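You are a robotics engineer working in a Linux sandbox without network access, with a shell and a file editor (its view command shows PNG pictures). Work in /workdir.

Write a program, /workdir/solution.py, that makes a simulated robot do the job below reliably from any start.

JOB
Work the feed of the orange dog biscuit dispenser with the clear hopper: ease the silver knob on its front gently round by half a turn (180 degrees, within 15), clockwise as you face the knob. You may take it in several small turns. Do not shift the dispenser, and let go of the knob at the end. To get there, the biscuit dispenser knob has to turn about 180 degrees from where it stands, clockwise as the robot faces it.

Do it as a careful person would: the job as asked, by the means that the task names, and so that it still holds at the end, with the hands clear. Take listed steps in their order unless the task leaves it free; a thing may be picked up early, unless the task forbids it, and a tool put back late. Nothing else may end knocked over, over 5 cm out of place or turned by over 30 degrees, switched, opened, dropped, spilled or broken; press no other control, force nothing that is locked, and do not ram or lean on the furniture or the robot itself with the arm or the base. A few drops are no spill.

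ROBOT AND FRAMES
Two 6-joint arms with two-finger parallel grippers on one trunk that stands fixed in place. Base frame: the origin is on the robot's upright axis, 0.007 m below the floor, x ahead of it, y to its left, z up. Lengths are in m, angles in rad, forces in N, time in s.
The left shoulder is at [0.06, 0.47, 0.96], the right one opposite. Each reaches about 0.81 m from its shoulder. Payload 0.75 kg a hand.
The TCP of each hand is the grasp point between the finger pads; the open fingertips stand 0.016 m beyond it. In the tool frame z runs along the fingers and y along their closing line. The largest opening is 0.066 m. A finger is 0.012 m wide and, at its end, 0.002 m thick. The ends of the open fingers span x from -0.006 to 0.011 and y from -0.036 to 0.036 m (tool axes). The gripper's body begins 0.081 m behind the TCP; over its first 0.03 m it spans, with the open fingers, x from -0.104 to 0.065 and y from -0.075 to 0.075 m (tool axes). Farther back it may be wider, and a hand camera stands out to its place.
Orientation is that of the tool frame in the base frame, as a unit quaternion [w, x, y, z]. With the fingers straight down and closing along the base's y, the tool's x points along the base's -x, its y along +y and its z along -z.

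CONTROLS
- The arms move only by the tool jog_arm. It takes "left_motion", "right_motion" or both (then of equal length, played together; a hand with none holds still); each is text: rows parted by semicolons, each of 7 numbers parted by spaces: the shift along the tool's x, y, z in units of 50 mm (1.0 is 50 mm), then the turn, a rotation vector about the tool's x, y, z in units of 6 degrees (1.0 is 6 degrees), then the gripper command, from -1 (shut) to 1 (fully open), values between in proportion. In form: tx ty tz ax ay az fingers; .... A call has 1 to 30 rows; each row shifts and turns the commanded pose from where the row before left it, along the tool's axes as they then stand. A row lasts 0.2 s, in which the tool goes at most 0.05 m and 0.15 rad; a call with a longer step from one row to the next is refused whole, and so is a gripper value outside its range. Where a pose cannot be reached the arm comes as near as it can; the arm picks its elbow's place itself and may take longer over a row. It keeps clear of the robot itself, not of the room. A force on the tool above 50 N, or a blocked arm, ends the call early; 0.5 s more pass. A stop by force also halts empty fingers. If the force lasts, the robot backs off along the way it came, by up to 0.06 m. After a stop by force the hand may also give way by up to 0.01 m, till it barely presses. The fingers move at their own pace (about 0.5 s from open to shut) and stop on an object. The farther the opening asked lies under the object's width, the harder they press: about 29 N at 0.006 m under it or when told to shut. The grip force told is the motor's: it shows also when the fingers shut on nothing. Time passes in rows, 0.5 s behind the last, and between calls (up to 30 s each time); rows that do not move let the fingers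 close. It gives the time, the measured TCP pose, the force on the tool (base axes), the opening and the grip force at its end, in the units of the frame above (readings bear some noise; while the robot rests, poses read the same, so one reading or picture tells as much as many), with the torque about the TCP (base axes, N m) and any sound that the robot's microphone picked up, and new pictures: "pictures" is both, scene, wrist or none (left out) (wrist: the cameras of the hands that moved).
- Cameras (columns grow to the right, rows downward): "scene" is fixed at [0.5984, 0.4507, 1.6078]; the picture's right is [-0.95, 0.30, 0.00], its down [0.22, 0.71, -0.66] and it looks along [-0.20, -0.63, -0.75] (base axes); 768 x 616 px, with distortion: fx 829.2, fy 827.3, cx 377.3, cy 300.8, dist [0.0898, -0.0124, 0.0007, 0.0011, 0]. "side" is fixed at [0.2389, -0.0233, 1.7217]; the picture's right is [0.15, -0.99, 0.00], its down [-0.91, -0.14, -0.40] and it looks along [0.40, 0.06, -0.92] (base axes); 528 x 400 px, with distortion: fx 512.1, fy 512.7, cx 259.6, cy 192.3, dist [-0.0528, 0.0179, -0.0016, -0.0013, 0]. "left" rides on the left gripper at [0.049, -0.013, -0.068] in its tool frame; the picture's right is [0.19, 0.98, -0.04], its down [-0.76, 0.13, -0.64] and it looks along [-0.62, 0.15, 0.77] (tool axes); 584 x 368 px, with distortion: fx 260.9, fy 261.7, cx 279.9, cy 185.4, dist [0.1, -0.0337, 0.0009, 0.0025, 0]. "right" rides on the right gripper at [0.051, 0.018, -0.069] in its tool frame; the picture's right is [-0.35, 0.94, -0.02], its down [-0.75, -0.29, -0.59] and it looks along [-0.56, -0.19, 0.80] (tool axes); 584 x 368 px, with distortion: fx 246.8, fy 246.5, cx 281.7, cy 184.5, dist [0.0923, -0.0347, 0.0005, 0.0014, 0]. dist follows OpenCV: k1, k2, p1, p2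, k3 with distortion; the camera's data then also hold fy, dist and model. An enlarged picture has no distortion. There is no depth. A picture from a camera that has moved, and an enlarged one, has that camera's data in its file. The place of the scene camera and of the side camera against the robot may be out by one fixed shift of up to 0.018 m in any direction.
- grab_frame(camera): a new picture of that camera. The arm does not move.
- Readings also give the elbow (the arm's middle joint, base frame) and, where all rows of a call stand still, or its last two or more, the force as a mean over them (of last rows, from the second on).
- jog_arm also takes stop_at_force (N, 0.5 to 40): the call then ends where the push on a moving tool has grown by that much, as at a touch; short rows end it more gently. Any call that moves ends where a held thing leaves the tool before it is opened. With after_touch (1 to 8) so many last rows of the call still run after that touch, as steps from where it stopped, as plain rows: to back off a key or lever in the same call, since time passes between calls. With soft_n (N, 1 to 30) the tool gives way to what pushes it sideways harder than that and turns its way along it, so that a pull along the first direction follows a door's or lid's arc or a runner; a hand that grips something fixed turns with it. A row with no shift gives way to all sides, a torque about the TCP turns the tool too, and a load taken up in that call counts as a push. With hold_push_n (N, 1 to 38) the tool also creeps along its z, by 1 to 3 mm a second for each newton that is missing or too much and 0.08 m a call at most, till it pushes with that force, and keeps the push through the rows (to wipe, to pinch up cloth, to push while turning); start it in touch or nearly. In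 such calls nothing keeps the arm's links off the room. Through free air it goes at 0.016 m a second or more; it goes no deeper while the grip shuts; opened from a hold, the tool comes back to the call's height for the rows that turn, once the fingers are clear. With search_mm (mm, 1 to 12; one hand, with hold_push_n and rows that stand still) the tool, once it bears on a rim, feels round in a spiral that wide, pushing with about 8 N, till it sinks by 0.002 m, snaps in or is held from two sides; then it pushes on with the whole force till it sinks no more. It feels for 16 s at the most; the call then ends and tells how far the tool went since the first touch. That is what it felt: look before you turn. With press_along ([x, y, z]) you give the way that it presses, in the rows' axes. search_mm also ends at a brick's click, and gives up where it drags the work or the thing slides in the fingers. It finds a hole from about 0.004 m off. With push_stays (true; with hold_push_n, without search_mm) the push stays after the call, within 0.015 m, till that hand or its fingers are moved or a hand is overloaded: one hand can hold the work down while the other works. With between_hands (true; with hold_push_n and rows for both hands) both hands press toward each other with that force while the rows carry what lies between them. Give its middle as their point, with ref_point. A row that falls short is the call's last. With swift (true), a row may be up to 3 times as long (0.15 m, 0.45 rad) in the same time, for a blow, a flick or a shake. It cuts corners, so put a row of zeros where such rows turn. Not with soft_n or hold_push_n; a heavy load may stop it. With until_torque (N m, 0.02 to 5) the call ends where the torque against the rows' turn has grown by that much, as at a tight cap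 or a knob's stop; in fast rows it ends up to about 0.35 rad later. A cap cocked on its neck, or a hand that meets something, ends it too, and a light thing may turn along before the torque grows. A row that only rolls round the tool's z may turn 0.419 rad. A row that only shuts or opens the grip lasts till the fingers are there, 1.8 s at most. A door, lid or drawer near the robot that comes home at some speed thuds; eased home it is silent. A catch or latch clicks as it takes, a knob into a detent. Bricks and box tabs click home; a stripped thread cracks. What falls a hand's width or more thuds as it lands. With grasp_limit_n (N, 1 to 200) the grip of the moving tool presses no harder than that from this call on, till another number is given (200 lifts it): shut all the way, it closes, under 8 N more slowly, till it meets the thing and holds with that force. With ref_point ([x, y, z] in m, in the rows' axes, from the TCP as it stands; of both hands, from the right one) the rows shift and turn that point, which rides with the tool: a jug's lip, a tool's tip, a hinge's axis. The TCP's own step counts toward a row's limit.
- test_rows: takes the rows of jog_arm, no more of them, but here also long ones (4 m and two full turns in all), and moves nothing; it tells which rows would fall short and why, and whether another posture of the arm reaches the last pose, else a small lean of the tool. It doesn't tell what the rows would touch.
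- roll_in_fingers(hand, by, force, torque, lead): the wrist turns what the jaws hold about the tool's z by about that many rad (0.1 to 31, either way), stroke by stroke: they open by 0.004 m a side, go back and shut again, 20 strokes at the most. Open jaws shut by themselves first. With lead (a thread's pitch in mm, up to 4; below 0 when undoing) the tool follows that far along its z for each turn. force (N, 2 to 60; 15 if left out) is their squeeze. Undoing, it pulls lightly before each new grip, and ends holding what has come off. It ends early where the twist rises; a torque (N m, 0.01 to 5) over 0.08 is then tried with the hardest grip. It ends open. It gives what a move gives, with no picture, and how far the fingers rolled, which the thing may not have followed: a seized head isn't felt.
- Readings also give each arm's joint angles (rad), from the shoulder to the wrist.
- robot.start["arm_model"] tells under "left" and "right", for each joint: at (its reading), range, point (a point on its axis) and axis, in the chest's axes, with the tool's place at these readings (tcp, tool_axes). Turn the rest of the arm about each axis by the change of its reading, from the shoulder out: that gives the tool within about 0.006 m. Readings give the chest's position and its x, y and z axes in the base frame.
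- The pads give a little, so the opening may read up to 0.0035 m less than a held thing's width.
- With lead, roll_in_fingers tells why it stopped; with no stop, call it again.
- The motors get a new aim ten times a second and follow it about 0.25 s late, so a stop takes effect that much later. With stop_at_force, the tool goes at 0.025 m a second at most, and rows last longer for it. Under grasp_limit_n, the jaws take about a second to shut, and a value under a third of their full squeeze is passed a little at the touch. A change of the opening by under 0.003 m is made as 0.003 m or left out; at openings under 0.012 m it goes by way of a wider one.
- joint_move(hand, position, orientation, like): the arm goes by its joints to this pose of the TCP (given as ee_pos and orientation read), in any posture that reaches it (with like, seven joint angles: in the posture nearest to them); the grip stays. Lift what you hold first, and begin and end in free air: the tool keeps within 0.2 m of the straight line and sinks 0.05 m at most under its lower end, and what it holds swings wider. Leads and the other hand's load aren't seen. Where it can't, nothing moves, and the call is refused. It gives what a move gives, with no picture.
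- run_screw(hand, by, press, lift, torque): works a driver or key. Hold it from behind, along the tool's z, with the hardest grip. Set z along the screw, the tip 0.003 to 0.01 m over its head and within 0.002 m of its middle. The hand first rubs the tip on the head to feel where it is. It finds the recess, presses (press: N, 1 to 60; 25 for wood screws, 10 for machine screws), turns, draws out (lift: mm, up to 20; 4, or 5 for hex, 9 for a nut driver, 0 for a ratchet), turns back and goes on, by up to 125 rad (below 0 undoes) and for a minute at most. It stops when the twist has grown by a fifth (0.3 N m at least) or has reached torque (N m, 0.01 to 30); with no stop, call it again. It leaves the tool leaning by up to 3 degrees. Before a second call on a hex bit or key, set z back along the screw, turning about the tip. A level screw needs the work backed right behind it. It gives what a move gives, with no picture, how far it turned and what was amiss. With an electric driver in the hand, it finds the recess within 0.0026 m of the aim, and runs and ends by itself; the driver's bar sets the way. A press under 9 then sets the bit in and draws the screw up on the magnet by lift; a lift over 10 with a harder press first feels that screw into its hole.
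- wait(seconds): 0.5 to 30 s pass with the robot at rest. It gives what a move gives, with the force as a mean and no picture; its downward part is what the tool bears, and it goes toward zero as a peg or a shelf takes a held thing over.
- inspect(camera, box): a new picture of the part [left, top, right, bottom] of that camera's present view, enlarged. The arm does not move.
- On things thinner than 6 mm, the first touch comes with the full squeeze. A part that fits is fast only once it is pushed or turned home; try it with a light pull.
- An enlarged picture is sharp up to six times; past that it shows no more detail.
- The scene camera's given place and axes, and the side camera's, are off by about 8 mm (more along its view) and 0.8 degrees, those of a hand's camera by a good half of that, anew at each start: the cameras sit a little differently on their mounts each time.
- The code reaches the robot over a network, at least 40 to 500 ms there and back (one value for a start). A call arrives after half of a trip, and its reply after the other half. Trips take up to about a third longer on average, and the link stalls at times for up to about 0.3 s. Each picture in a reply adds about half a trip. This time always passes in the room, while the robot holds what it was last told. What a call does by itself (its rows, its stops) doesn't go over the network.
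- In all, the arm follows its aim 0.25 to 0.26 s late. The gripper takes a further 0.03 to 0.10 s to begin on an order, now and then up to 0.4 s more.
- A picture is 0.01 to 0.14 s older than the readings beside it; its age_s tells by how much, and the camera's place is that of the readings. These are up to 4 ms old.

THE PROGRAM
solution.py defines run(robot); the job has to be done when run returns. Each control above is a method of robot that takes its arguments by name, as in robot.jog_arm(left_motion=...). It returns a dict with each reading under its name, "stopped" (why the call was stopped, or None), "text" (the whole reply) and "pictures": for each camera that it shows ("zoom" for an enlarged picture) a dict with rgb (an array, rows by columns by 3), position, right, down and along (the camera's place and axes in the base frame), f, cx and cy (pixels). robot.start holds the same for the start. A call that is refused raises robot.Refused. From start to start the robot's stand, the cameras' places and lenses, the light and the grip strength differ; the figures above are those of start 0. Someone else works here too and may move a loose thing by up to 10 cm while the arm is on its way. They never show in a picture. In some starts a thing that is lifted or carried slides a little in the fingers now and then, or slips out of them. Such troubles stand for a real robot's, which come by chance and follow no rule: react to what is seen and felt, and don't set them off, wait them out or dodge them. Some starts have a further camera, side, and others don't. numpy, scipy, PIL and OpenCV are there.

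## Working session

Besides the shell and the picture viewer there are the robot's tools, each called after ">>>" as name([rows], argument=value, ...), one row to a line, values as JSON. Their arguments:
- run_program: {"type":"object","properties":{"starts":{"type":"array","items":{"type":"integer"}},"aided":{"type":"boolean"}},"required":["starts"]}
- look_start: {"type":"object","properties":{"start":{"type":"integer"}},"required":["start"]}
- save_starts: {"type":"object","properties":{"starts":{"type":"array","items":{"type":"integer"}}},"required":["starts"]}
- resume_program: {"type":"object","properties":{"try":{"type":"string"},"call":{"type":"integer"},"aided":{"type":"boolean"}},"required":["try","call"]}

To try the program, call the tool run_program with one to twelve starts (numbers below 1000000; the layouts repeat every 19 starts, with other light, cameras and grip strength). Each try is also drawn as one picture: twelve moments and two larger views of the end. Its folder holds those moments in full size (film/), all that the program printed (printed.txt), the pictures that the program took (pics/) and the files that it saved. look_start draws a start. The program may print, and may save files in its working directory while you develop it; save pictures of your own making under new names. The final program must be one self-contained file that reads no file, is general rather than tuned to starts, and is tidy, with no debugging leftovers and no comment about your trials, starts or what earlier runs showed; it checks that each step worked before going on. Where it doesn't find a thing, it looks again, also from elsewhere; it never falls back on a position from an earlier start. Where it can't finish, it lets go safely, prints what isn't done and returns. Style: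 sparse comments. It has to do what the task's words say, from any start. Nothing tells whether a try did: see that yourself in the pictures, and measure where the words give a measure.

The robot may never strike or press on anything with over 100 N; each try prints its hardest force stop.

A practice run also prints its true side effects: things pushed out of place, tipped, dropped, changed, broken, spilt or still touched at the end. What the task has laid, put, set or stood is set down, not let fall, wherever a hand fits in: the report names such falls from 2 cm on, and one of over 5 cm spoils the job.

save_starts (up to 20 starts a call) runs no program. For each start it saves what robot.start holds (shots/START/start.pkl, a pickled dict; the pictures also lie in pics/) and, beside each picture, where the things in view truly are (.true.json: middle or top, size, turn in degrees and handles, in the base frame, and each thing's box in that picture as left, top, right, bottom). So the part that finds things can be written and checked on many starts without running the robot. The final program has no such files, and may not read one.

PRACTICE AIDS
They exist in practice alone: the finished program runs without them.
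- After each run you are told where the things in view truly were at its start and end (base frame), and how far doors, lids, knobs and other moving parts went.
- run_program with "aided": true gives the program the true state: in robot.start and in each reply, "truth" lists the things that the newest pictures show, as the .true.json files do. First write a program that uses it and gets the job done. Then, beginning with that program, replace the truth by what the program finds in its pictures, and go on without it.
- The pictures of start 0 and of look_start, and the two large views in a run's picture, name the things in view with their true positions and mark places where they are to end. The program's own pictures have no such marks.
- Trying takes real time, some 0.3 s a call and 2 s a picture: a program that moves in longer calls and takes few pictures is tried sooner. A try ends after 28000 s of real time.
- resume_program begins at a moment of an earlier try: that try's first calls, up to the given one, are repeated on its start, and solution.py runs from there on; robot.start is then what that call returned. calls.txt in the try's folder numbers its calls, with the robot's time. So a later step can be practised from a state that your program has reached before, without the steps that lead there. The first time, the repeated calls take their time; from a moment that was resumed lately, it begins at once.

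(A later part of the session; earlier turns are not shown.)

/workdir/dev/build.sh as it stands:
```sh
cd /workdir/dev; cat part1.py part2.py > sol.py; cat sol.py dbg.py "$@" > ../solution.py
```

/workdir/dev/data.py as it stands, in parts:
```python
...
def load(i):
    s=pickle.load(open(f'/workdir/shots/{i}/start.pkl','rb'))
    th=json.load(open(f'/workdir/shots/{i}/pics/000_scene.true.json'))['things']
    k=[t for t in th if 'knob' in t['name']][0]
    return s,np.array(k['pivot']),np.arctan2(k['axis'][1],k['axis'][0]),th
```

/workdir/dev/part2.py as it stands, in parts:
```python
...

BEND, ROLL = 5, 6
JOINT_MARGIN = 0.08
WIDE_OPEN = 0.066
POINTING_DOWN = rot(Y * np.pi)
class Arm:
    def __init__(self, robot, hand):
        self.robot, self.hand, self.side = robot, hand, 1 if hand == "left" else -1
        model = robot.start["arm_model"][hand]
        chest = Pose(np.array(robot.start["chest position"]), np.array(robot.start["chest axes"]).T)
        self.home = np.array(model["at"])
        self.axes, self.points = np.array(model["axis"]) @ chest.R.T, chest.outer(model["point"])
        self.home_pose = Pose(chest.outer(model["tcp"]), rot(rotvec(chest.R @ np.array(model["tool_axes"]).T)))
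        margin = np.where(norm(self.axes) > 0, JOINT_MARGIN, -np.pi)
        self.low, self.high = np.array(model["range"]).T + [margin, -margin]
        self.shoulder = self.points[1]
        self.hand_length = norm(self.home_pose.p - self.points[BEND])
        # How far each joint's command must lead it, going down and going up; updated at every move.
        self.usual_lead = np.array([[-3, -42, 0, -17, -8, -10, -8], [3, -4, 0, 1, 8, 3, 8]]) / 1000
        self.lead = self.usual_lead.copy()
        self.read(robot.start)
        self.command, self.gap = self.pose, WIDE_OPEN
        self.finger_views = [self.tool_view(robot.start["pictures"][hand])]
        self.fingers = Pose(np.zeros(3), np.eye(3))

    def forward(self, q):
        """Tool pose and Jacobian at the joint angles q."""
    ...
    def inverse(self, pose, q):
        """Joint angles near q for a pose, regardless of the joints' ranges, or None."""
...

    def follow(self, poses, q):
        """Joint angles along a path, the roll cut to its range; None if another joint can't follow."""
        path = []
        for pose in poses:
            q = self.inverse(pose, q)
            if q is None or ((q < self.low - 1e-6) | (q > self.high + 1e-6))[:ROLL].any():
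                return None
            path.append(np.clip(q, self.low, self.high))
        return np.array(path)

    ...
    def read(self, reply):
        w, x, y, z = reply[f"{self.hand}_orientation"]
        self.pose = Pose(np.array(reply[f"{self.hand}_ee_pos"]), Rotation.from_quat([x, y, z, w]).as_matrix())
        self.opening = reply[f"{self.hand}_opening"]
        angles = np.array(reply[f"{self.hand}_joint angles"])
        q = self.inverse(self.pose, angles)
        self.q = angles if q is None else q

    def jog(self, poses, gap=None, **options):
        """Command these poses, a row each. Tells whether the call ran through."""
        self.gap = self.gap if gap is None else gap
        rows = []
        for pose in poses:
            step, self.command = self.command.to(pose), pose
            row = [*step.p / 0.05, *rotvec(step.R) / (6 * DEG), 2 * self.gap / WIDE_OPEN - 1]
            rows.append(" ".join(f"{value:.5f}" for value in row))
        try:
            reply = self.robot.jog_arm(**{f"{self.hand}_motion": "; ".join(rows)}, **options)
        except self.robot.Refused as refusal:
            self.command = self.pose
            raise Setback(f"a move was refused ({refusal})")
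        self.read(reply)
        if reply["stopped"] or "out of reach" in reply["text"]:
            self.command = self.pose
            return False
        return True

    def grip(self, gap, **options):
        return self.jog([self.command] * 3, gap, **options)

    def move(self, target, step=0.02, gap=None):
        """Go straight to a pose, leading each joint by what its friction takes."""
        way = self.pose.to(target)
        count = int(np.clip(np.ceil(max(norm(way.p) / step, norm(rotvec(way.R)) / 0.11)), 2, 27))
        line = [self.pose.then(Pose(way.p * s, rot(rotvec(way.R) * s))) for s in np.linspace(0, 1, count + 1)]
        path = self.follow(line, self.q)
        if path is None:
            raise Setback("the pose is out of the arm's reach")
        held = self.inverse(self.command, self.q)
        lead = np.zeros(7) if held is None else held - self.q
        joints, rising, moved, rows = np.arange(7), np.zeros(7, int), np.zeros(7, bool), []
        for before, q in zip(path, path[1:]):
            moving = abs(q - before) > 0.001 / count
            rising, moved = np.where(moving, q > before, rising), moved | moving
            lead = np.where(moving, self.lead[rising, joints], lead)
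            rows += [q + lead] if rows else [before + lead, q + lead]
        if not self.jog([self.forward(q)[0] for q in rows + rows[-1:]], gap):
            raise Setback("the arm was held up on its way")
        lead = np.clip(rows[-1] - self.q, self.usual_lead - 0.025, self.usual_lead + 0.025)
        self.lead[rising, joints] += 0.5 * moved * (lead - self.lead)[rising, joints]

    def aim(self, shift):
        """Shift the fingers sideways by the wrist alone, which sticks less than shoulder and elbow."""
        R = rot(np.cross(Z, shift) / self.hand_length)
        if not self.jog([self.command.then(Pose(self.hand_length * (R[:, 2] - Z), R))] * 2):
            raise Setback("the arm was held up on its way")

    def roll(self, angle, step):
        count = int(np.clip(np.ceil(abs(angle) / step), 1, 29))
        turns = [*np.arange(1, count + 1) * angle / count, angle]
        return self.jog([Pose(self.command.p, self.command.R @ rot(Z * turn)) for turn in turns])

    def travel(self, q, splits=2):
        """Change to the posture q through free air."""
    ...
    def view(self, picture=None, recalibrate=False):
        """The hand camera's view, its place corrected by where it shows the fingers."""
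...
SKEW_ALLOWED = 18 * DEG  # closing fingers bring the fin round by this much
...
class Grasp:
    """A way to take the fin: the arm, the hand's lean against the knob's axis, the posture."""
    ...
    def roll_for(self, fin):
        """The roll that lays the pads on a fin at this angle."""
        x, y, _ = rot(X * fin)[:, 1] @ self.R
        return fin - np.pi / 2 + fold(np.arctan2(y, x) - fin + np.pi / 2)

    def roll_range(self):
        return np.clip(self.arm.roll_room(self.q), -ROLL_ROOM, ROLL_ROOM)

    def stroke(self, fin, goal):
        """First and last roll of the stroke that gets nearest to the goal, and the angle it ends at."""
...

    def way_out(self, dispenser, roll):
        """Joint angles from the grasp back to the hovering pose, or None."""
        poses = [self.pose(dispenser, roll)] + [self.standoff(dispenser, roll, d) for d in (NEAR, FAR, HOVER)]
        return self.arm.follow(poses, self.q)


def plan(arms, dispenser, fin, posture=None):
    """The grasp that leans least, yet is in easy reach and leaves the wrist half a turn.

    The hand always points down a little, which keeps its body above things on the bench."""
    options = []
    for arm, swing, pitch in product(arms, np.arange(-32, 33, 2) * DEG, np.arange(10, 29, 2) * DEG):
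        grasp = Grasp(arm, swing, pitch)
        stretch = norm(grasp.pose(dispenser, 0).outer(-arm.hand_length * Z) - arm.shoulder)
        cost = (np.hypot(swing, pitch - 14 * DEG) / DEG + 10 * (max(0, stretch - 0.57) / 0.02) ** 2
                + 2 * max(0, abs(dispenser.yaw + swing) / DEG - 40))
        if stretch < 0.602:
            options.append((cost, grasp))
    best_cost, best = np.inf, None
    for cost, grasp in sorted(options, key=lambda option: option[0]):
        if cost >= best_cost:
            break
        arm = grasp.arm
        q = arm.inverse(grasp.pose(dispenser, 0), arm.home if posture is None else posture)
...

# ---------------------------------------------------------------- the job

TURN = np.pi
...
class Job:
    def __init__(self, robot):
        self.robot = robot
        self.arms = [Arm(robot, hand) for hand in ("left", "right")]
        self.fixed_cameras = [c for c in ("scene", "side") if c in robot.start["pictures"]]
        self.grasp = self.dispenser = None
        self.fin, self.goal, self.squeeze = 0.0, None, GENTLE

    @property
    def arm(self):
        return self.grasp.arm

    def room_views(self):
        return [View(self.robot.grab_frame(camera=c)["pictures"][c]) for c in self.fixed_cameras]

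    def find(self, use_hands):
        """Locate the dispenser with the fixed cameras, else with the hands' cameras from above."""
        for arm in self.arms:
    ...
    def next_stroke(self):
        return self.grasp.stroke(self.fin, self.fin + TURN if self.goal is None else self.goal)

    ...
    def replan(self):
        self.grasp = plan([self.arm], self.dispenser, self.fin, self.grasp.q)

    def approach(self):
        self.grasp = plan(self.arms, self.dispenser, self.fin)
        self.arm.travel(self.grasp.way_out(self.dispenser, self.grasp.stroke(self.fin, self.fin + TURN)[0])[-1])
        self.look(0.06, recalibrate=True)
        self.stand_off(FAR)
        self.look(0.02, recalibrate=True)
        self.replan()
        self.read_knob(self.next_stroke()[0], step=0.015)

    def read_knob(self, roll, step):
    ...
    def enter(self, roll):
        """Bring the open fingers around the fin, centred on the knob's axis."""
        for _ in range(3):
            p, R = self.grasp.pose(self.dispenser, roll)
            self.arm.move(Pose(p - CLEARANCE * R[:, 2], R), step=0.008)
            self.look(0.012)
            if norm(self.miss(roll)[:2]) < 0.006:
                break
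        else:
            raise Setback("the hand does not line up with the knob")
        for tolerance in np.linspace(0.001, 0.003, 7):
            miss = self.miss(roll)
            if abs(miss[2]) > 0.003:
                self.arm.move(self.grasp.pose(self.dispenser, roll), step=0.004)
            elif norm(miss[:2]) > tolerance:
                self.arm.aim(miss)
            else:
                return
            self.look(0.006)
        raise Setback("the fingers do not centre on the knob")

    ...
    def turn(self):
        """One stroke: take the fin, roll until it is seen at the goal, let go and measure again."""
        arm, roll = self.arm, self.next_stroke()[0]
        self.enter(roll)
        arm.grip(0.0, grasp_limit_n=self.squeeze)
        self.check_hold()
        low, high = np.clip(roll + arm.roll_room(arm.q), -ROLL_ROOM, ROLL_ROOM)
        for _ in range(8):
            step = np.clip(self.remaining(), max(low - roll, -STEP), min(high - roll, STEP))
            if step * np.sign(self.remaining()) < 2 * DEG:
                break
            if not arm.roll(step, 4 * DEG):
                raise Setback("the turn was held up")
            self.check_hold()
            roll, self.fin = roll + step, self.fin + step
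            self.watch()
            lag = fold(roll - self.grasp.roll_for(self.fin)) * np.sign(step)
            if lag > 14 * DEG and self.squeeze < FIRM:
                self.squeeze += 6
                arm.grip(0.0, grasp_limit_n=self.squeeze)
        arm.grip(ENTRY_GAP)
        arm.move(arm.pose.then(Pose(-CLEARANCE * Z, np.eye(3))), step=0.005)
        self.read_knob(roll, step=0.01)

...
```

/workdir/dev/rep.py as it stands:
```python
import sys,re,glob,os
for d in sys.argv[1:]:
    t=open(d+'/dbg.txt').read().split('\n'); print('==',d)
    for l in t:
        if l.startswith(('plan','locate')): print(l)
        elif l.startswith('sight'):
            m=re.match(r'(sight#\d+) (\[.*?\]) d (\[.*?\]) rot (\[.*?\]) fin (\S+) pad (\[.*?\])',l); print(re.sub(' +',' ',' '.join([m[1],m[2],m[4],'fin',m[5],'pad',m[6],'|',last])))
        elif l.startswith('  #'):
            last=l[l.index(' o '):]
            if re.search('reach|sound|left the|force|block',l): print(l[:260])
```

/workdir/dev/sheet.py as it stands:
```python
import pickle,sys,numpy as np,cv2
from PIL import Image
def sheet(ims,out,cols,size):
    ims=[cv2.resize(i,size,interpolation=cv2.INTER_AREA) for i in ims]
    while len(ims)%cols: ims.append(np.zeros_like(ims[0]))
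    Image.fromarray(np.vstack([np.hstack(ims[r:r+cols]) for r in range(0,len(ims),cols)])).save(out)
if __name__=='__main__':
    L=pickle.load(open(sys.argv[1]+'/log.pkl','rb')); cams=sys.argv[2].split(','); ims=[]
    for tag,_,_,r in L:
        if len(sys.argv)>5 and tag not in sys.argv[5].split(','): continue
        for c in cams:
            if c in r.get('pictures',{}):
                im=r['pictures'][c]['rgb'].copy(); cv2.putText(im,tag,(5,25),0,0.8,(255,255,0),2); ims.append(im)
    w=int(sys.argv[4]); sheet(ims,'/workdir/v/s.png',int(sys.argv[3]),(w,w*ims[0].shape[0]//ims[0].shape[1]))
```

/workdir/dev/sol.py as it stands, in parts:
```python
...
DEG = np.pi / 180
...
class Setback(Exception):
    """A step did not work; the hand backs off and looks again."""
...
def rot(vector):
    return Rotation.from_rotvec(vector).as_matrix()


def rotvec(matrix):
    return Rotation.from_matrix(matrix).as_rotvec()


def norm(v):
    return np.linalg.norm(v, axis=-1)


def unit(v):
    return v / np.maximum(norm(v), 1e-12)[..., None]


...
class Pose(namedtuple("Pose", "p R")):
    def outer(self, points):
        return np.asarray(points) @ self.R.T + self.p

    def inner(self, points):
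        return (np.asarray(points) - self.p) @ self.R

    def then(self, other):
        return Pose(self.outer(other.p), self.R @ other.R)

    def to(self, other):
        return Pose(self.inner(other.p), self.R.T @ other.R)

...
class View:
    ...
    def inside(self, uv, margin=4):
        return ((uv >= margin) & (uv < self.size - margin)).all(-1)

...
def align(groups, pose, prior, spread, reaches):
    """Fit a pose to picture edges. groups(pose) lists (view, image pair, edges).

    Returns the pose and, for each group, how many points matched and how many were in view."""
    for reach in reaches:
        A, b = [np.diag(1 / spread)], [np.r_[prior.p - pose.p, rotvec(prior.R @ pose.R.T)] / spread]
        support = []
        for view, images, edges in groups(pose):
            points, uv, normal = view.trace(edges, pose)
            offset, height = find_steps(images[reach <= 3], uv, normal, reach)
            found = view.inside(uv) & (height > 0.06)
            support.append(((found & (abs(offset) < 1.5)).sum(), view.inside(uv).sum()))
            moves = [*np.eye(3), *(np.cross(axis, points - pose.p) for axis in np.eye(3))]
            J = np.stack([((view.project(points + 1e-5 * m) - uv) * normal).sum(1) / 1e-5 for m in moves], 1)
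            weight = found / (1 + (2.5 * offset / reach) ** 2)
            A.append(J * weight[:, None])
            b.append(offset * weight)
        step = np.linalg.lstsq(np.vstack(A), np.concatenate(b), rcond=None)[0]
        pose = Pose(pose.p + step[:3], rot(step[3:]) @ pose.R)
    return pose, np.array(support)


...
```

```bash
cd /workdir/dev && export OMP_NUM_THREADS=1 && python3 - <<'E'
s=open('part1.py').read()
s=s.replace("""    @property
    def yaw(self):""","""    def line_to(self, other, step):
        \"\"\"Evenly spaced poses from this one to the other, both included.\"\"\"
        shift, turn = self.inner(other.p), rotvec(self.R.T @ other.R)
        count = int(max(norm(shift) / step, norm(turn) / 0.12)) + 2
        return [self.then(Pose(shift * s, rot(turn * s))) for s in np.linspace(0, 1, count)]

    @property
    def yaw(self):""")
s=s.replace("""            support.append(((found & (abs(offset) < 1.5)).sum(), view.inside(uv).sum()))
""","""            tolerance = np.clip(0.001 * view.focal[0] / norm(pose.p - view.pose.p), 1.5, 2.5)
            support.append(((found & (abs(offset) < tolerance)).sum(), view.inside(uv).sum()))
""")
open('part1.py','w').write(s)
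s=open('part2.py').read()
a=s.index("    def jog(self"); b=s.index("        held = self.inverse")
s=s[:a]+'''    def jog(self, poses, gap=None, **options):
        """Command these poses, one after the other."""
        self.gap = self.gap if gap is None else gap
        rows = []
        for target in poses:
            for pose in self.command.line_to(target, 0.04)[1:]:
                step, self.command = self.command.to(pose), pose
                row = [*step.p / 0.05, *rotvec(step.R) / (6 * DEG), 2 * self.gap / WIDE_OPEN - 1]
                rows.append(" ".join(f"{value:.5f}" for value in row))
        for first in range(0, len(rows), 30):
            try:
                reply = self.robot.jog_arm(**{f"{self.hand}_motion": "; ".join(rows[first:first + 30])}, **options)
                self.read(reply)
                hitch = reply["stopped"] or ("out of reach" if "out of reach" in reply["text"] else None)
            except self.robot.Refused as refusal:
                hitch = str(refusal) or "refused"
            if hitch:
                self.command = self.pose
                raise Setback(f"a move did not run through ({hitch})")

    def grip(self, gap, **options):
        self.jog([self.command] * 3, gap, **options)

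    def move(self, target, step=0.02, gap=None):
        """Go straight to a pose, leading each joint by what its friction takes."""
        path = self.follow(self.pose.line_to(target, step), self.q)
        if path is None:
            self.easy_reach -= 0.01
            raise Setback("the pose is out of the arm's reach")
'''+s[b:]
s=s.replace("0.001 / count","0.001 / len(path)")
s=s.replace('''        if not self.jog([self.forward(q)[0] for q in rows + rows[-1:]], gap):
            raise Setback("the arm was held up on its way")
''','''        self.jog([self.forward(q)[0] for q in rows + rows[-1:]], gap)
''')
s=s.replace('''        if not self.jog([self.command.then(Pose(self.hand_length * (R[:, 2] - Z), R))] * 2):
            raise Setback("the arm was held up on its way")
''','''        self.jog([self.command.then(Pose(self.hand_length * (R[:, 2] - Z), R))] * 2)

    def settle(self):
        """Ease the commands to the middle of the joints' friction, so that the hand does not creep."""
        self.jog([self.forward(self.q + self.lead.mean(0))[0]] * 2)
''')
s=s.replace("        return self.jog([Pose(self.command.p","        self.jog([Pose(self.command.p")
s=s.replace('''            if not arm.roll(step, 4 * DEG):
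                raise Setback("the turn was held up")
''','''            arm.roll(step, 4 * DEG)
''')
s=s.replace("JOINT_MARGIN = 0.08\n","JOINT_MARGIN = np.array([0.02, 0.02, 0.02, 0.05, 0.05, 0.05, 0.08])\n")
s=s.replace('''        self.hand_length = norm(self.home_pose.p - self.points[BEND])
''','''        self.hand_length = norm(self.home_pose.p - self.points[BEND])
        self.easy_reach = 0.57
''')
s=s.replace("def follow(self, poses, q):","def follow(self, poses, q, spare=0.0):").replace("((q < self.low - 1e-6) | (q > self.high + 1e-6))","((q < self.low + spare) | (q > self.high - spare))")
s=s.replace("return self.arm.follow(poses, self.q)","return self.arm.follow(poses, self.q, spare=0.09)")
s=s.replace("""        stretch = norm(grasp.pose(dispenser, 0).outer(-arm.hand_length * Z) - arm.shoulder)
        cost = (np.hypot(swing, pitch - 14 * DEG) / DEG + 10 * (max(0, stretch - 0.57) / 0.02) ** 2
""","""        stretch = norm(grasp.pose(dispenser, 0).outer(-arm.hand_length * Z) - arm.shoulder)
        cost = (np.hypot(swing, pitch - 14 * DEG) / DEG + 10 * (max(0, stretch - arm.easy_reach) / 0.02) ** 2
""")
s=s.replace('''                self.arm.move(self.grasp.pose(self.dispenser, roll), step=0.004)
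''','''                self.arm.move(self.grasp.pose(self.dispenser, roll), step=0.004)
                self.arm.settle()
''')
s=s.replace('''        arm, roll = self.arm, self.next_stroke()[0]
''','''        self.replan()
        arm, roll = self.arm, self.next_stroke()[0]
''')
open('part2.py','w').write(s)
E
sh build.sh; cat > t_pert.py <<'E'
from sol import *; from data import load; import sys
np.set_printoptions(precision=2,suppress=True,linewidth=200)
class R: pass
rng=np.random.default_rng(int(sys.argv[1]))
for i in map(int,sys.argv[2].split(',')):
    s,pv,yaw,th=load(i); r=R(); r.start=s; arms=[Arm(r,h) for h in('left','right')]; out=[]
    for k in range(14):
        D1=Pose(pv+rng.normal(0,0.012,3)+[0,0,.008],rot(Z*(yaw+rng.normal(0,1.5*DEG))))
        D2=Pose(pv+rng.normal(0,1,3)*[.008,.018,.008],rot(rng.normal(0,2.5*DEG,3))@rot(Z*yaw))
        try: g=plan(arms,D1,0.0)
        except Setback: out.append('F1'); continue
        try: g2=plan([g.arm],D2,0.0,g.q)
        except Setback: out.append('F2'); continue
        out.append(f'{g.arm.hand[0]}{round(g2.swing/DEG)}/{round(g2.pitch/DEG)}/{g2.q[5]:.2f}')
    print(i,' '.join(out),flush=True)
E
python3 t_pert.py 0 0,1,6,9,10,11 & python3 t_pert.py 1 12,13,14,15,16,17,18; wait
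```

```text
12 r0/12/-0.56 r0/14/-0.62 r0/14/-0.56 r2/10/-0.56 r0/12/-0.54 r0/14/-0.58 r0/14/-0.58 r2/10/-0.60 r2/12/-0.51 r0/14/-0.54 r2/10/-0.55 r0/14/-0.56 r0/14/-0.57 r0/14/-0.63
0 l-2/12/0.34 l-10/12/0.31 l-6/14/0.32 l-10/12/0.30 l-14/10/0.35 l0/14/0.42 l-2/10/0.34 F2 l-6/14/0.43 l0/16/0.34 F2 l-14/10/0.30 l-4/12/0.33 l-4/16/0.43
13 r4/10/-0.61 r8/12/-0.54 r8/10/-0.50 r4/10/-0.53 r0/14/-0.62 r2/12/-0.63 l-16/10/-0.85 r0/14/-0.63 r0/14/-0.69 r4/12/-0.63 r0/12/-0.60 r2/10/-0.61 r2/10/-0.63 r0/14/-0.63
1 r2/16/0.33 r10/18/0.32 F2 r8/12/-0.25 r8/14/0.31 F2 r20/12/0.17 F1 r20/10/0.09 r8/24/0.33 F2 F2 r26/14/0.15 F1
14 l-4/20/0.56 l-10/12/0.43 l-14/14/0.42 l-14/22/0.45 l-14/16/0.44 l-10/18/0.49 l-8/18/0.52 l-14/14/0.32 l-4/16/0.59 l-14/16/0.45 l-8/14/0.48 l-20/16/0.32 l-16/10/-0.25 l-12/10/-0.38
15 r4/12/-1.08 r4/14/-1.15 r2/12/-1.03 r0/14/-1.09 r4/12/-1.11 r8/10/-1.07 r8/12/-1.03 r4/12/-1.12 l-8/14/0.43 r6/10/-1.12 r8/14/-1.07 r0/14/-1.07 r6/10/-1.05 r10/10/-1.00
16 l-10/10/0.33 F2 l-8/20/0.42 l-10/10/0.37 l-6/18/0.44 F1 l-16/10/0.33 F2 l-24/14/0.18 l-10/10/0.31 l-12/10/0.39 l-16/12/0.32 l-12/10/-0.17 l-12/20/0.32
17 r0/14/-0.97 r2/14/-0.97 r0/14/-0.98 r10/10/-0.96 r8/12/-0.91 r2/12/-1.00 r8/14/-0.97 r4/12/-1.05 r0/14/-0.91 r6/10/-0.91 r4/10/-0.88 r2/14/-1.00 r4/12/-0.93 r0/14/-1.00
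6 r-10/10/-0.31 r-10/10/-0.29 r-12/16/0.30 r-12/18/0.29 r-10/10/-0.26 r-8/14/0.33 r-2/24/0.33 r-14/10/-0.26 r-12/22/0.30 r-14/10/-0.30 r-10/10/-0.31 r2/12/0.09 r-10/10/-0.31 r-10/16/0.27
9 r26/10/-0.34 r28/20/0.33 r26/14/0.38 r12/10/-0.56 r24/10/-0.38 r24/14/-0.40 r16/10/-0.51 r12/12/-0.56 r26/10/-0.34 r18/10/-0.49 r18/10/-0.39 r24/10/-0.46 r18/10/-0.44 r22/10/-0.45
18 l-2/16/0.35 l-8/10/0.38 F1 l-12/14/0.38 l-8/16/0.49 l-8/12/0.29 F2 l-10/20/0.40 l0/14/0.51 l-10/10/0.29 l-10/10/0.34 l-8/14/0.45 l-12/12/0.30 l-8/10/0.31
10 r18/10/-0.58 l0/16/0.77 r4/12/-0.80 l-6/20/0.68 r16/10/-0.64 l-14/20/0.62 l-18/22/0.50 l-8/14/0.64 l-24/20/0.44 r12/10/-0.64 l-4/16/0.76 l-6/18/0.70 r12/10/-0.62 r14/10/-0.68
11 r4/10/-0.64 r0/14/-0.60 r8/10/-0.56 r0/14/-0.79 r2/10/-0.70 r8/12/-0.48 r4/12/-0.58 r0/14/-0.56 r2/12/-0.71 r0/14/-0.70 r0/14/-0.68 r4/10/-0.61 r0/12/-0.74 r4/12/-0.65
```

```bash
cd /workdir/dev && export OMP_NUM_THREADS=1 && python3 - <<'E'
s=open('part2.py').read()
s=s.replace("def follow(self, poses, q, spare=0.0):","def follow(self, poses, q):").replace("((q < self.low + spare) | (q > self.high - spare))","((q < self.low) | (q > self.high))")
s=s.replace("self.arm.follow(poses, self.q, spare=0.09)","self.arm.follow(poses, self.q)")
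a=s.index("def plan("); b=s.index("# ---------------------------------------------------------------- the job")
s=s[:a].rstrip('\n')+'''

    def pose_cost(self, dispenser):
        """Little lean is best, but pointing down keeps the hand's body above things on the bench."""
        arm = self.arm
        stretch = norm(self.pose(dispenser, 0).outer(-arm.hand_length * Z) - arm.shoulder)
        if stretch + arm.hand_length > REACH + 0.003:
            return np.inf
        angles = (np.hypot(self.swing, self.pitch - 14 * DEG) + 3 * max(0, 10 * DEG - self.pitch)
                  + 2 * max(0, abs(dispenser.yaw + self.swing) - 40 * DEG))
        return angles / DEG + 10 * (max(0, stretch - arm.easy_reach) / 0.02) ** 2

    def posture_cost(self, dispenser, fin):
        """The wrist needs half a turn of room and some bend, the other joints some slack."""
        low, high = self.roll_range()
        skew = max(0, low - self.roll_for(0))
        if skew > SKEW_ALLOWED - 6 * DEG or high < self.roll_for(np.pi) + 8 * DEG:
            return np.inf
        path = self.way_out(dispenser, fin)
        if path is None:
            return np.inf
        bend = (path[:, BEND] * np.sign(self.q[BEND])).min()
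        slack = np.minimum(path - self.arm.low, self.arm.high - path)[:, :ROLL].min()
        return 0.5 * skew / DEG + 100 * max(0, 0.3 - bend) + 150 * max(0, 0.1 - slack) + 0.5 * abs(self.q[TWIST])


def plan(arms, dispenser, fin, posture=None):
    """The best grasp; with a posture given, one that needs no flip of the wrist."""
    grasps = [Grasp(*choice) for choice in product(arms, np.arange(-32, 33, 2) * DEG, np.arange(2, 29, 2) * DEG)]
    best_cost, best = np.inf, None
    for cost, grasp in sorted(((g.pose_cost(dispenser), g) for g in grasps), key=lambda item: item[0]):
        if cost >= best_cost:
            break
        q = grasp.arm.inverse(grasp.pose(dispenser, 0), grasp.arm.home if posture is None else posture)
        if q is None:
            continue
        flipped = q.copy()
        flipped[[TWIST, BEND, ROLL]] = q[TWIST] + np.pi, -q[BEND], q[ROLL] + np.pi
        for angles in (q, flipped):
            if posture is None or angles[BEND] * posture[BEND] > 0:
                option = Grasp(grasp.arm, grasp.swing, grasp.pitch, (angles + np.pi) % (2 * np.pi) - np.pi)
                total = cost + option.posture_cost(dispenser, fin)
                if total < best_cost:
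                    best_cost, best = total, option
    if best is None:
        raise Setback("the knob is out of reach")
    return best


'''+s[b:]
s=s.replace("BEND, ROLL = 5, 6\n","TWIST, BEND, ROLL = 4, 5, 6\nREACH = 0.80\n")
s=s.replace('''    def way_out(self, dispenser, roll):
        """Joint angles from the grasp back to the hovering pose, or None."""
''','''    def way_out(self, dispenser, fin):
        """Joint angles from the grasp back to the hovering pose, or None."""
        roll = self.stroke(fin, fin + np.pi)[0]
''')
s=s.replace('''        self.grasp = plan(self.arms, self.dispenser, self.fin)
        self.arm.travel(self.grasp.way_out(self.dispenser, self.grasp.stroke(self.fin, self.fin + TURN)[0])[-1])
''','''        way = min((self.dispenser.p - arm.shoulder for arm in self.arms), key=norm)
        in_reach = Pose(self.dispenser.p - unit(way) * np.clip(norm(way) - REACH, 0, 0.06), self.dispenser.R)
        self.grasp = plan(self.arms, in_reach, self.fin)
        self.arm.travel(self.grasp.way_out(in_reach, self.fin)[-1])
''')
open('part2.py','w').write(s)
s=open('t_pert.py').read()
s=s.replace("        try: g=plan(arms,D1,0.0)","""        way=min((D1.p-a.shoulder for a in arms),key=norm); D1=Pose(D1.p-unit(way)*max(0,norm(way)-REACH),D1.R)
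        try: g=plan(arms,D1,0.0)""")
s=s.replace("        try: g2=","        Rr=rot(rng.normal(0,1,3)*[.7,.7,1.5]*DEG); D2=Pose(g.arm.shoulder+Rr@(pv-g.arm.shoulder)+rng.normal(0,.004,3),Rr@D2.R)\n        try: g2=")
s=s.replace("/{g2.q[5]:.2f}","/{g2.q[5]:.2f}'+('!' if abs(g2.q[4]-g.q[4])>1.2 else '')+f'")
open('t_pert.py','w').write(s)
E
sh build.sh; python3 t_pert.py 0 0,1,6,9,10,11 & python3 t_pert.py 1 1,13,14,15,16,17,18; wait
```

```text
0 l-4/12/0.31 l-6/10/0.34 l-8/12/0.37 l-6/12/0.35 l-6/10/0.31 l-10/12/0.34 l-2/10/0.32 l-10/10/0.31 l-8/10/0.37 l-6/14/0.30 l-8/10/0.30 l-8/12/0.30 l-4/14/0.34 l-4/12/0.34
1 r4/12/0.33 r12/20/0.31 r8/16/0.31 r6/10/0.32 r0/14/0.41 r6/12/0.29 r4/10/0.32 r8/12/0.36 r10/10/0.26 r6/14/0.35 r6/14/0.30 r6/14/0.35 r2/12/0.39 r8/12/0.29
1 r2/10/0.30 r6/16/0.36 r6/10/0.28 r6/10/-0.28 r6/14/0.29 r8/10/0.33 r6/12/0.34 r8/14/0.35 r0/18/0.33 r4/10/0.30 r8/8/-0.28 r4/18/0.34 r8/10/0.36 r4/10/0.30
13 r6/12/-0.62 r2/12/-0.60 r6/10/-0.61 l-22/10/-0.67 r0/12/-0.62 r2/14/-0.63 r2/12/-0.57 r4/10/-0.54 r4/10/-0.51 r4/10/-0.51 r2/12/-0.62 r4/10/-0.61 r4/10/-0.58 r4/10/-0.61
14 l-12/16/0.50 l-4/16/0.48 l-6/14/0.50 l-12/20/0.46 l-8/14/0.52 l-20/10/-0.32 l-6/18/0.45 l-8/14/0.40 l-16/18/0.38 l-12/10/-0.44 l-14/16/0.42 l-6/18/0.54 l-12/20/0.45 l-14/22/0.38
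15 r2/14/-1.10 r2/14/-1.20 r4/10/-1.07 r2/12/-1.10 r2/12/-1.12 r6/12/-1.09 r10/10/-1.12 r0/14/-1.13 r2/12/-1.07 r6/10/-1.08 r2/14/-1.08 r0/14/-1.12 r6/12/-1.14 r0/14/-1.07
16 l-12/10/0.34 l-16/10/0.29 l-16/14/0.32 l-16/10/0.26 l-12/14/0.35 l-18/10/0.31 l-16/14/0.34 l-14/14/0.30 l-14/10/0.33 l-12/12/0.31 l-20/10/0.30 l-12/14/0.31 l-12/12/0.35 l-18/12/0.32
6 r-14/18/0.31 r-16/18/0.31 r-10/14/0.27 r-12/10/-0.28 r-8/16/0.29 r-10/20/0.29 r-12/10/-0.30 r-12/10/-0.32 r-10/18/0.30 r-8/18/0.30 r-6/10/-0.30 r-12/10/-0.27 r-14/10/-0.28 r-14/10/-0.30
17 r4/12/-0.96 r4/12/-0.97 r4/12/-0.93 r2/14/-0.99 r0/14/-1.00 r4/10/-0.99 r8/12/-0.88 r2/14/-0.97 r4/10/-0.89 r6/12/-0.92 r6/12/-0.93 r6/12/-0.93 r4/10/-0.96 r2/12/-0.96
9 r22/10/-0.48 r14/10/-0.52 r28/10/-0.32 r24/10/-0.39 r24/10/-0.43 r16/10/-0.48 r18/10/-0.47 r16/10/-0.53 r18/10/-0.48 r22/10/-0.46 r20/10/-0.43 r22/22/0.42 r24/10/-0.46 r18/10/-0.48
18 l-14/10/-0.30 l-8/16/0.44 l-12/18/0.33 l-8/14/0.41 l-10/14/0.38 l-2/16/0.47 l-16/14/0.31 l-8/14/0.41 l-10/12/-0.42 l-10/16/0.34 l-8/12/0.43 l-6/18/0.37 l-12/14/0.34 l-10/10/0.34
10 r20/10/-0.57 l-6/18/0.65 r18/10/-0.65 r12/12/-0.71 r12/12/-0.73 r14/10/-0.71 r12/10/-0.65 l-14/18/0.55 l-8/18/0.68 r14/10/-0.60 l-4/14/0.65 r18/10/-0.60 l-10/14/0.69 l-4/14/0.69
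11 r4/10/-0.58 r4/10/-0.64 r0/14/-0.70 r2/12/-0.62 r6/10/-0.70 r2/14/-0.71 r6/10/-0.62 r8/10/-0.66 r2/14/-0.70 r0/14/-0.69 r2/10/-0.63 r4/10/-0.65 r0/14/-0.61 r10/10/-0.57
```

>>> run_program(starts=[96,111,102,101,104,113])

```text
start 96: the program ran to its end; ended at 50 s after 33 calls; force stops 0; side effects: none; picture: runs/013_start96/film.png
truly, at the start (base frame, m): biscuit dispenser knob middle [0.722, -0.021, 0.976], turned to 0.0 degrees (shut 0.0, open 360.0); sown seed pot middle [0.546, -0.297, 0.911], turned 80.0 degrees; sown seed pot middle [0.644, -0.225, 0.911], turned 106.0 degrees
truly, at the end (base frame, m): biscuit dispenser knob middle [0.722, -0.021, 0.976], turned to 175.5 degrees (shut 0.0, open 360.0); biscuit dispenser middle [0.742, -0.015, 1.038], turned -74.0 degrees; sown seed pot middle [0.644, -0.225, 0.911], turned 106.0 degrees; sown seed pot middle [0.546, -0.297, 0.911], turned 80.0 degrees; heated propagator switch middle [0.742, -0.323, 0.91], turned to -12.0 degrees (shut -12.0, open 12.0); heated propagator lid middle [0.876, -0.322, 0.998], turned to -0.0 degrees (shut 0.0, open 62.0); sown seed pot middle [0.644, -0.414, 0.911], turned 71.0 degrees; bottle capper lever middle [0.743, 0.207, 1.37], turned to -0.0 degrees (shut 0.0, open 50.0); heated propagator middle [0.862, -0.322, 0.886], turned -90.0 degrees
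truly, parts that move: biscuit dispenser knob turns from 0 (shut) to 360 (open) degrees: 0 at the start, 0 to 175.5 on the way, 175.5 at the end; heated propagator switch turns from -12 (shut) to 12 (open) degrees: -12 at the start, -12 to -12 on the way, -12 at the end; heated propagator lid turns from 0 (shut) to 62 (open) degrees: -0 at the start, -0 to -0 on the way, -0 at the end; bottle capper bell slides from 0 (shut) to 20 (open) mm: 0 at the start, 0 to 0 on the way, 0 at the end; bottle capper lever turns from 0 (shut) to 50 (open) degrees: -0 at the start, -0 to -0 on the way, -0 at the end
Done: the knob is turned 175 degrees clockwise and released.

start 111: the program ran to its end; ended at 68 s after 37 calls; force stops 0; side effects: none; picture: runs/013_start111/film.png
truly, at the start (base frame, m): biscuit dispenser knob middle [0.727, 0.037, 0.977], turned to 0.0 degrees (shut 0.0, open 360.0); sown seed pot middle [0.563, -0.211, 0.912], turned 42.0 degrees; sown seed pot middle [0.599, -0.092, 0.912], turned 82.0 degrees
truly, at the end (base frame, m): biscuit dispenser knob middle [0.727, 0.037, 0.977], turned to 181.3 degrees (shut 0.0, open 360.0); biscuit dispenser middle [0.748, 0.035, 1.039], turned -95.0 degrees; sown seed pot middle [0.599, -0.092, 0.912], turned 82.0 degrees; sown seed pot middle [0.563, -0.211, 0.912], turned 42.0 degrees; cider bottle middle [0.79, 0.386, 0.977], turned -74.0 degrees; heated propagator switch middle [0.756, -0.265, 0.911], turned to -12.0 degrees (shut -12.0, open 12.0)
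truly, parts that move: biscuit dispenser knob turns from 0 (shut) to 360 (open) degrees: 0 at the start, -1.8 to 181.3 on the way, 181.3 at the end; heated propagator switch turns from -12 (shut) to 12 (open) degrees: -12 at the start, -12 to -12 on the way, -12 at the end; heated propagator lid turns from 0 (shut) to 62 (open) degrees: -0 at the start, -0 to -0 on the way, -0 at the end; bottle capper bell slides from 0 (shut) to 20 (open) mm: 0 at the start, 0 to 0 on the way, 0 at the end
Done: the knob is turned 181 degrees clockwise and released.

start 102: the program ran to its end; ended at 98 s after 42 calls; force stops 0; side effects: none; picture: runs/013_start102/film.png
truly, at the start (base frame, m): biscuit dispenser knob middle [0.521, 0.006, 0.966], turned to -0.0 degrees (shut 0.0, open 360.0); sown seed pot middle [0.406, -0.124, 0.901], turned 51.0 degrees; sown seed pot middle [0.41, -0.237, 0.901], turned 48.0 degrees; bottle capper bell middle [0.597, 0.228, 1.128], slid to 0.0 (shut 0.0, open 0.02); sown seed pot middle [0.395, -0.35, 0.901], turned 123.0 degrees; biscuit dispenser middle [0.542, 0.003, 1.028], turned -97.0 degrees; heated propagator switch middle [0.538, -0.301, 0.9], turned to -12.0 degrees (shut -12.0, open 12.0); cider bottle middle [0.602, 0.366, 0.966], turned -126.0 degrees; cider bottle middle [0.573, 0.469, 0.966], turned -89.0 degrees
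truly, at the end (base frame, m): biscuit dispenser knob middle [0.521, 0.006, 0.966], turned to 180.5 degrees (shut 0.0, open 360.0); biscuit dispenser middle [0.542, 0.003, 1.028], turned -97.0 degrees; sown seed pot middle [0.406, -0.124, 0.901], turned 51.0 degrees; bottle capper bell middle [0.597, 0.228, 1.128], slid to 0.0 (shut 0.0, open 0.02); sown seed pot middle [0.395, -0.35, 0.901], turned 123.0 degrees; sown seed pot middle [0.41, -0.237, 0.901], turned 48.0 degrees; heated propagator switch middle [0.538, -0.301, 0.9], turned to -12.0 degrees (shut -12.0, open 12.0); cider bottle middle [0.602, 0.366, 0.966], turned -126.0 degrees
truly, parts that move: biscuit dispenser knob turns from 0 (shut) to 360 (open) degrees: -0 at the start, -0 to 180.5 on the way, 180.5 at the end; bottle capper bell slides from 0 (shut) to 20 (open) mm: 0 at the start, 0 to 0 on the way, 0 at the end; heated propagator switch turns from -12 (shut) to 12 (open) degrees: -12 at the start, -12 to -12 on the way, -12 at the end; heated propagator lid turns from 0 (shut) to 62 (open) degrees: -0 at the start, -0 to -0 on the way, -0 at the end; bottle capper lever turns from 0 (shut) to 50 (open) degrees: -0 at the start, -0 to -0 on the way, -0 at the end
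Starting over: the hand camera does not show the knob where it was expected.
Done: the knob is turned 180 degrees clockwise and released.

start 101: the program ran to its end; ended at 51 s after 31 calls; force stops 0; side effects: none; picture: runs/013_start101/film.png
truly, at the start (base frame, m): biscuit dispenser knob middle [0.646, 0.044, 0.966], turned to 0.0 degrees (shut 0.0, open 360.0); sown seed pot middle [0.486, -0.131, 0.901], turned 127.0 degrees; sown seed pot middle [0.5, -0.236, 0.901], turned 55.0 degrees; sown seed pot middle [0.49, -0.382, 0.901], turned 70.0 degrees; biscuit dispenser middle [0.662, 0.058, 1.029], turned -50.0 degrees
truly, at the end (base frame, m): biscuit dispenser knob middle [0.646, 0.045, 0.966], turned to 180.2 degrees (shut 0.0, open 360.0); biscuit dispenser middle [0.662, 0.058, 1.029], turned -50.0 degrees; sown seed pot middle [0.486, -0.131, 0.901], turned 127.0 degrees; sown seed pot middle [0.5, -0.236, 0.901], turned 55.0 degrees; heated propagator switch middle [0.675, -0.255, 0.9], turned to -12.0 degrees (shut -12.0, open 12.0); heated propagator lid middle [0.809, -0.244, 0.988], turned to -0.0 degrees (shut 0.0, open 62.0); sown seed pot middle [0.49, -0.382, 0.901], turned 70.0 degrees; heated propagator middle [0.795, -0.245, 0.876], turned -85.0 degrees
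truly, parts that move: biscuit dispenser knob turns from 0 (shut) to 360 (open) degrees: 0 at the start, -1.7 to 180.5 on the way, 180.2 at the end; heated propagator switch turns from -12 (shut) to 12 (open) degrees: -12 at the start, -12 to -12 on the way, -12 at the end; heated propagator lid turns from 0 (shut) to 62 (open) degrees: -0 at the start, -0 to -0 on the way, -0 at the end; bottle capper bell slides from 0 (shut) to 20 (open) mm: 0 at the start, 0 to 0 on the way, 0 at the end
Done: the knob is turned 182 degrees clockwise and released.

start 104: the program ran to its end; ended at 66 s after 39 calls; force stops 0; side effects: none; picture: runs/013_start104/film.png
truly, at the start (base frame, m): biscuit dispenser knob middle [0.71, -0.044, 0.973], turned to -0.0 degrees (shut 0.0, open 360.0); sown seed pot middle [0.537, -0.288, 0.908], turned 99.0 degrees; sown seed pot middle [0.621, -0.364, 0.908], turned 110.0 degrees; sown seed pot middle [0.571, -0.46, 0.908], turned 75.0 degrees
truly, at the end (base frame, m): biscuit dispenser knob middle [0.71, -0.044, 0.973], turned to 180.1 degrees (shut 0.0, open 360.0); biscuit dispenser middle [0.731, -0.046, 1.036], turned -96.0 degrees; bottle capper bell middle [0.766, 0.175, 1.136], slid to 0.0 (shut 0.0, open 0.02); sown seed pot middle [0.537, -0.288, 0.908], turned 99.0 degrees; sown seed pot middle [0.621, -0.364, 0.908], turned 110.0 degrees; heated propagator switch middle [0.732, -0.356, 0.907], turned to -12.0 degrees (shut -12.0, open 12.0); heated propagator lid middle [0.867, -0.352, 0.995], turned to -0.0 degrees (shut 0.0, open 62.0)
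truly, parts that move: biscuit dispenser knob turns from 0 (shut) to 360 (open) degrees: -0 at the start, -0 to 182.6 on the way, 180.1 at the end; heated propagator switch turns from -12 (shut) to 12 (open) degrees: -12 at the start, -12 to -12 on the way, -12 at the end; heated propagator lid turns from 0 (shut) to 62 (open) degrees: -0 at the start, -0 to -0 on the way, -0 at the end; bottle capper bell slides from 0 (shut) to 20 (open) mm: 0 at the start, 0 to 0 on the way, 0 at the end; bottle capper lever turns from 0 (shut) to 50 (open) degrees: -0 at the start, -0 to -0 on the way, -0 at the end
Done: the knob is turned 180 degrees clockwise and released.

start 113: the program ran to its end; ended at 58 s after 33 calls; force stops 0; side effects: none; picture: runs/013_start113/film.png
truly, at the start (base frame, m): biscuit dispenser knob middle [0.72, 0.045, 0.973], turned to -0.0 degrees (shut 0.0, open 360.0); sown seed pot middle [0.553, -0.237, 0.908], turned 40.0 degrees; sown seed pot middle [0.604, -0.094, 0.908], turned 104.0 degrees
truly, at the end (base frame, m): biscuit dispenser knob middle [0.721, 0.045, 0.973], turned to 179.7 degrees (shut 0.0, open 360.0); biscuit dispenser middle [0.742, 0.042, 1.036], turned -98.0 degrees; sown seed pot middle [0.604, -0.094, 0.908], turned 104.0 degrees; sown seed pot middle [0.553, -0.237, 0.908], turned 40.0 degrees
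truly, parts that move: biscuit dispenser knob turns from 0 (shut) to 360 (open) degrees: -0 at the start, -0.6 to 179.7 on the way, 179.7 at the end; heated propagator switch turns from -12 (shut) to 12 (open) degrees: -12 at the start, -12 to -12 on the way, -12 at the end; bottle capper bell slides from 0 (shut) to 20 (open) mm: 0 at the start, 0 to 0 on the way, 0 at the end; heated propagator lid turns from 0 (shut) to 62 (open) degrees: -0 at the start, -0 to -0 on the way, -0 at the end
Done: the knob is turned 180 degrees clockwise and released.
```

```bash
cd /workdir/dev && export OMP_NUM_THREADS=1 && python3 rep.py ../runs/013_start96 ../runs/013_start104 | cut -c1-110 | grep -v "o 0.06"; python3 t_sight.py 013_start102,F,6,8,11,13; grep -h calib ../runs/013_start102/dbg.txt | head -3
```

```text
== ../runs/013_start96
locate (array([729.5, -15.1, 983.1]), np.float64(16.4))
plan right 6 14 [0.68, 1.03, 0.0, 0.63, -1.07, 0.32, 1.13] [-112.   105.9]
plan right 6 10 [0.66, 1.12, 0.0, 0.54, -1.21, 0.27, 1.14] [-112.  105.]
sight#10 [735.5 -18.9 981.1] [-6.3 -2.5 16.7] fin 0.5 pad [-75.8 -10.3 1.1] | o 0.036 0.1 
plan right 8 10 [0.66, 1.12, 0.0, 0.53, -1.22, 0.26, 1.14] [-112.   105.1]
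sight#12 [735.9 -20.2 980.4] [-6.2 -2.9 16.1] fin 0.0 pad [-46.3 -1.7 5.4] | o 0.036 0.0 
sight#15 [737.1 -26.2 975.9] [-6.4 -2.9 15.8] fin -0.5 pad [-17.1 4.7 1.6] | o 0.036 0.1 
sight#17 [736.8 -25.5 975.6] [-6.5 -2.6 15.7] fin 0.5 pad [-17.1 1.5 -0.3] | o 0.036 0.0 
sight#20 [736.2 -25.4 975.2] [-6.5 -2.3 15.6] fin 45.5 pad [-15.8 -0.5 0.3] | o 0.0123 11.2 
sight#22 [736.5 -26.1 974.7] [-6.5 -2. 15.5] fin 80.0 pad [-15.5 -0.1 -0.1] | o 0.0123 10.9 
sight#24 [736.5 -25.7 975.1] [-6.7 -2.3 15.1] fin -49.5 pad [-15.7 -0.2 -0.7] | o 0.0119 10.1 
sight#26 [736.5 -25.1 975.2] [-6.7 -1.8 15.1] fin -5.0 pad [-15.8 0.2 -0.5] | o 0.0133 10.6 
sight#28 [735.3 -25. 975.6] [-6.7 -2.5 15.3] fin -1.5 pad [-14.6 -0. -0.5] | o 0.0133 11.5 
sight#32 [735. -17.6 981. ] [-6.1 -2.9 16.6] fin -4.5 pad [-77.6 -12.6 4. ] | o 0.0364 0.0 
== ../runs/013_start104
locate (array([712.8, -32.7, 981.5]), np.float64(-5.8))
plan right 24 10 [0.71, 0.98, 0.0, 0.79, 1.53, -0.38, -1.42] [-89. 112.]
plan right 18 10 [0.7, 0.97, 0.0, 0.82, 1.56, -0.52, -1.42] [-89. 112.]
sight#10 [713.9 -68.5 973.1] [-0.2 0.7 -9.4] fin 0.0 pad [-70.3 -18.8 11.8] | o 0.0359 0.0 
plan right 16 10 [0.72, 0.98, 0.0, 0.8, 1.58, -0.59, -1.43] [-88.3 112. ]
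sight#12 [713.3 -66.8 971.8] [-0.2 0.8 -9.2] fin 0.0 pad [-46.4 -11.1 3.9] | o 0.0359 0.1 
sight#15 [713.7 -64.3 970.7] [-0.2 0.8 -8.7] fin 1.0 pad [-17.5 -1.2 -1.3] | o 0.0359 0.1 
sight#17 [713.8 -64.1 970.5] [-0.4 0.7 -8.4] fin 0.5 pad [-17.5 -1.2 1.2] | o 0.0359 0.0 
sight#19 [713.8 -64.1 970.7] [-0.5 0.6 -8.3] fin 1.0 pad [-17.8 -0. 0.8] | o 0.0359 0.1 
sight#22 [713.9 -63.9 970.9] [-0.2 0.9 -8.8] fin 45.5 pad [-17.7 0. 0.9] | o 0.014 12.9 
sight#24 [713.6 -64.4 971.3] [-0.4 0.9 -8.9] fin 87.5 pad [-17.5 -0.3 -0.5] | o 0.0133 8.7 
sight#26 [713.4 -64.6 970.6] [-0.3 1. -8.9] fin -49.5 pad [-17.2 -0. 0.2] | o 0.0109 9.2 
sight#28 [713.1 -64.4 970.9] [-0.5 1.4 -8.7] fin -6.0 pad [-16.8 -0.2 -0.4] | o 0.0129 11.6 
sight#30 [713.1 -64.3 971.3] [-0.1 0.6 -9. ] fin 7.5 pad [-16.8 -0.2 -0.3] | o 0.0129 12.4 
sight#32 [713.1 -64.3 971. ] [-0.6 1.2 -8.7] fin 2.5 pad [-16.6 -0.4 0.2] | o 0.0117 9.1 
sight#34 [712.9 -63.8 970.9] [-0.6 1.1 -8.7] fin -1.0 pad [-16.5 -1. 0.3] | o 0.0117 8.0 
sight#38 [713.4 -68.6 972.9] [-0.4 -0.2 -9.4] fin 0.0 pad [-77.2 -13.9 7.5] | o 0.0359 0.1 
013_start102 6 ok [540.   -1.5 967.8] [ 11.6 -12.2  -3. ] [ 2.7  1.6 -7.2] [[30, 30], [83, 149]] 2.0 6.0 [-175.4  -30.8  104.4]
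013_start102 8 ok [530.   -3.5 968.1] [-10.1  -2.    0.2] [ 2.5 -1.  -9.3] [[30, 30], [79, 83]] 0.5 10.9 [-106.8   -0.6   49.9]
013_start102 12 FAIL [529.7  -2.9 965.6] [ 1.7  1.3 -0.4] [ 3.1 -0.8 -8.6] [[24, 37], [15, 43]] 0.5 5.3 [-47.7  -1.5   7.8]
calib [-4.1  1.6 -4.2] [ 0.2 -0.1 -0.3]
calib [-4.2  1.4 -4.2] [ 0.2 -0.2 -0.3]
calib [-4.2  1.4 -4.2] [ 0.1 -0.3 -0.4]
```

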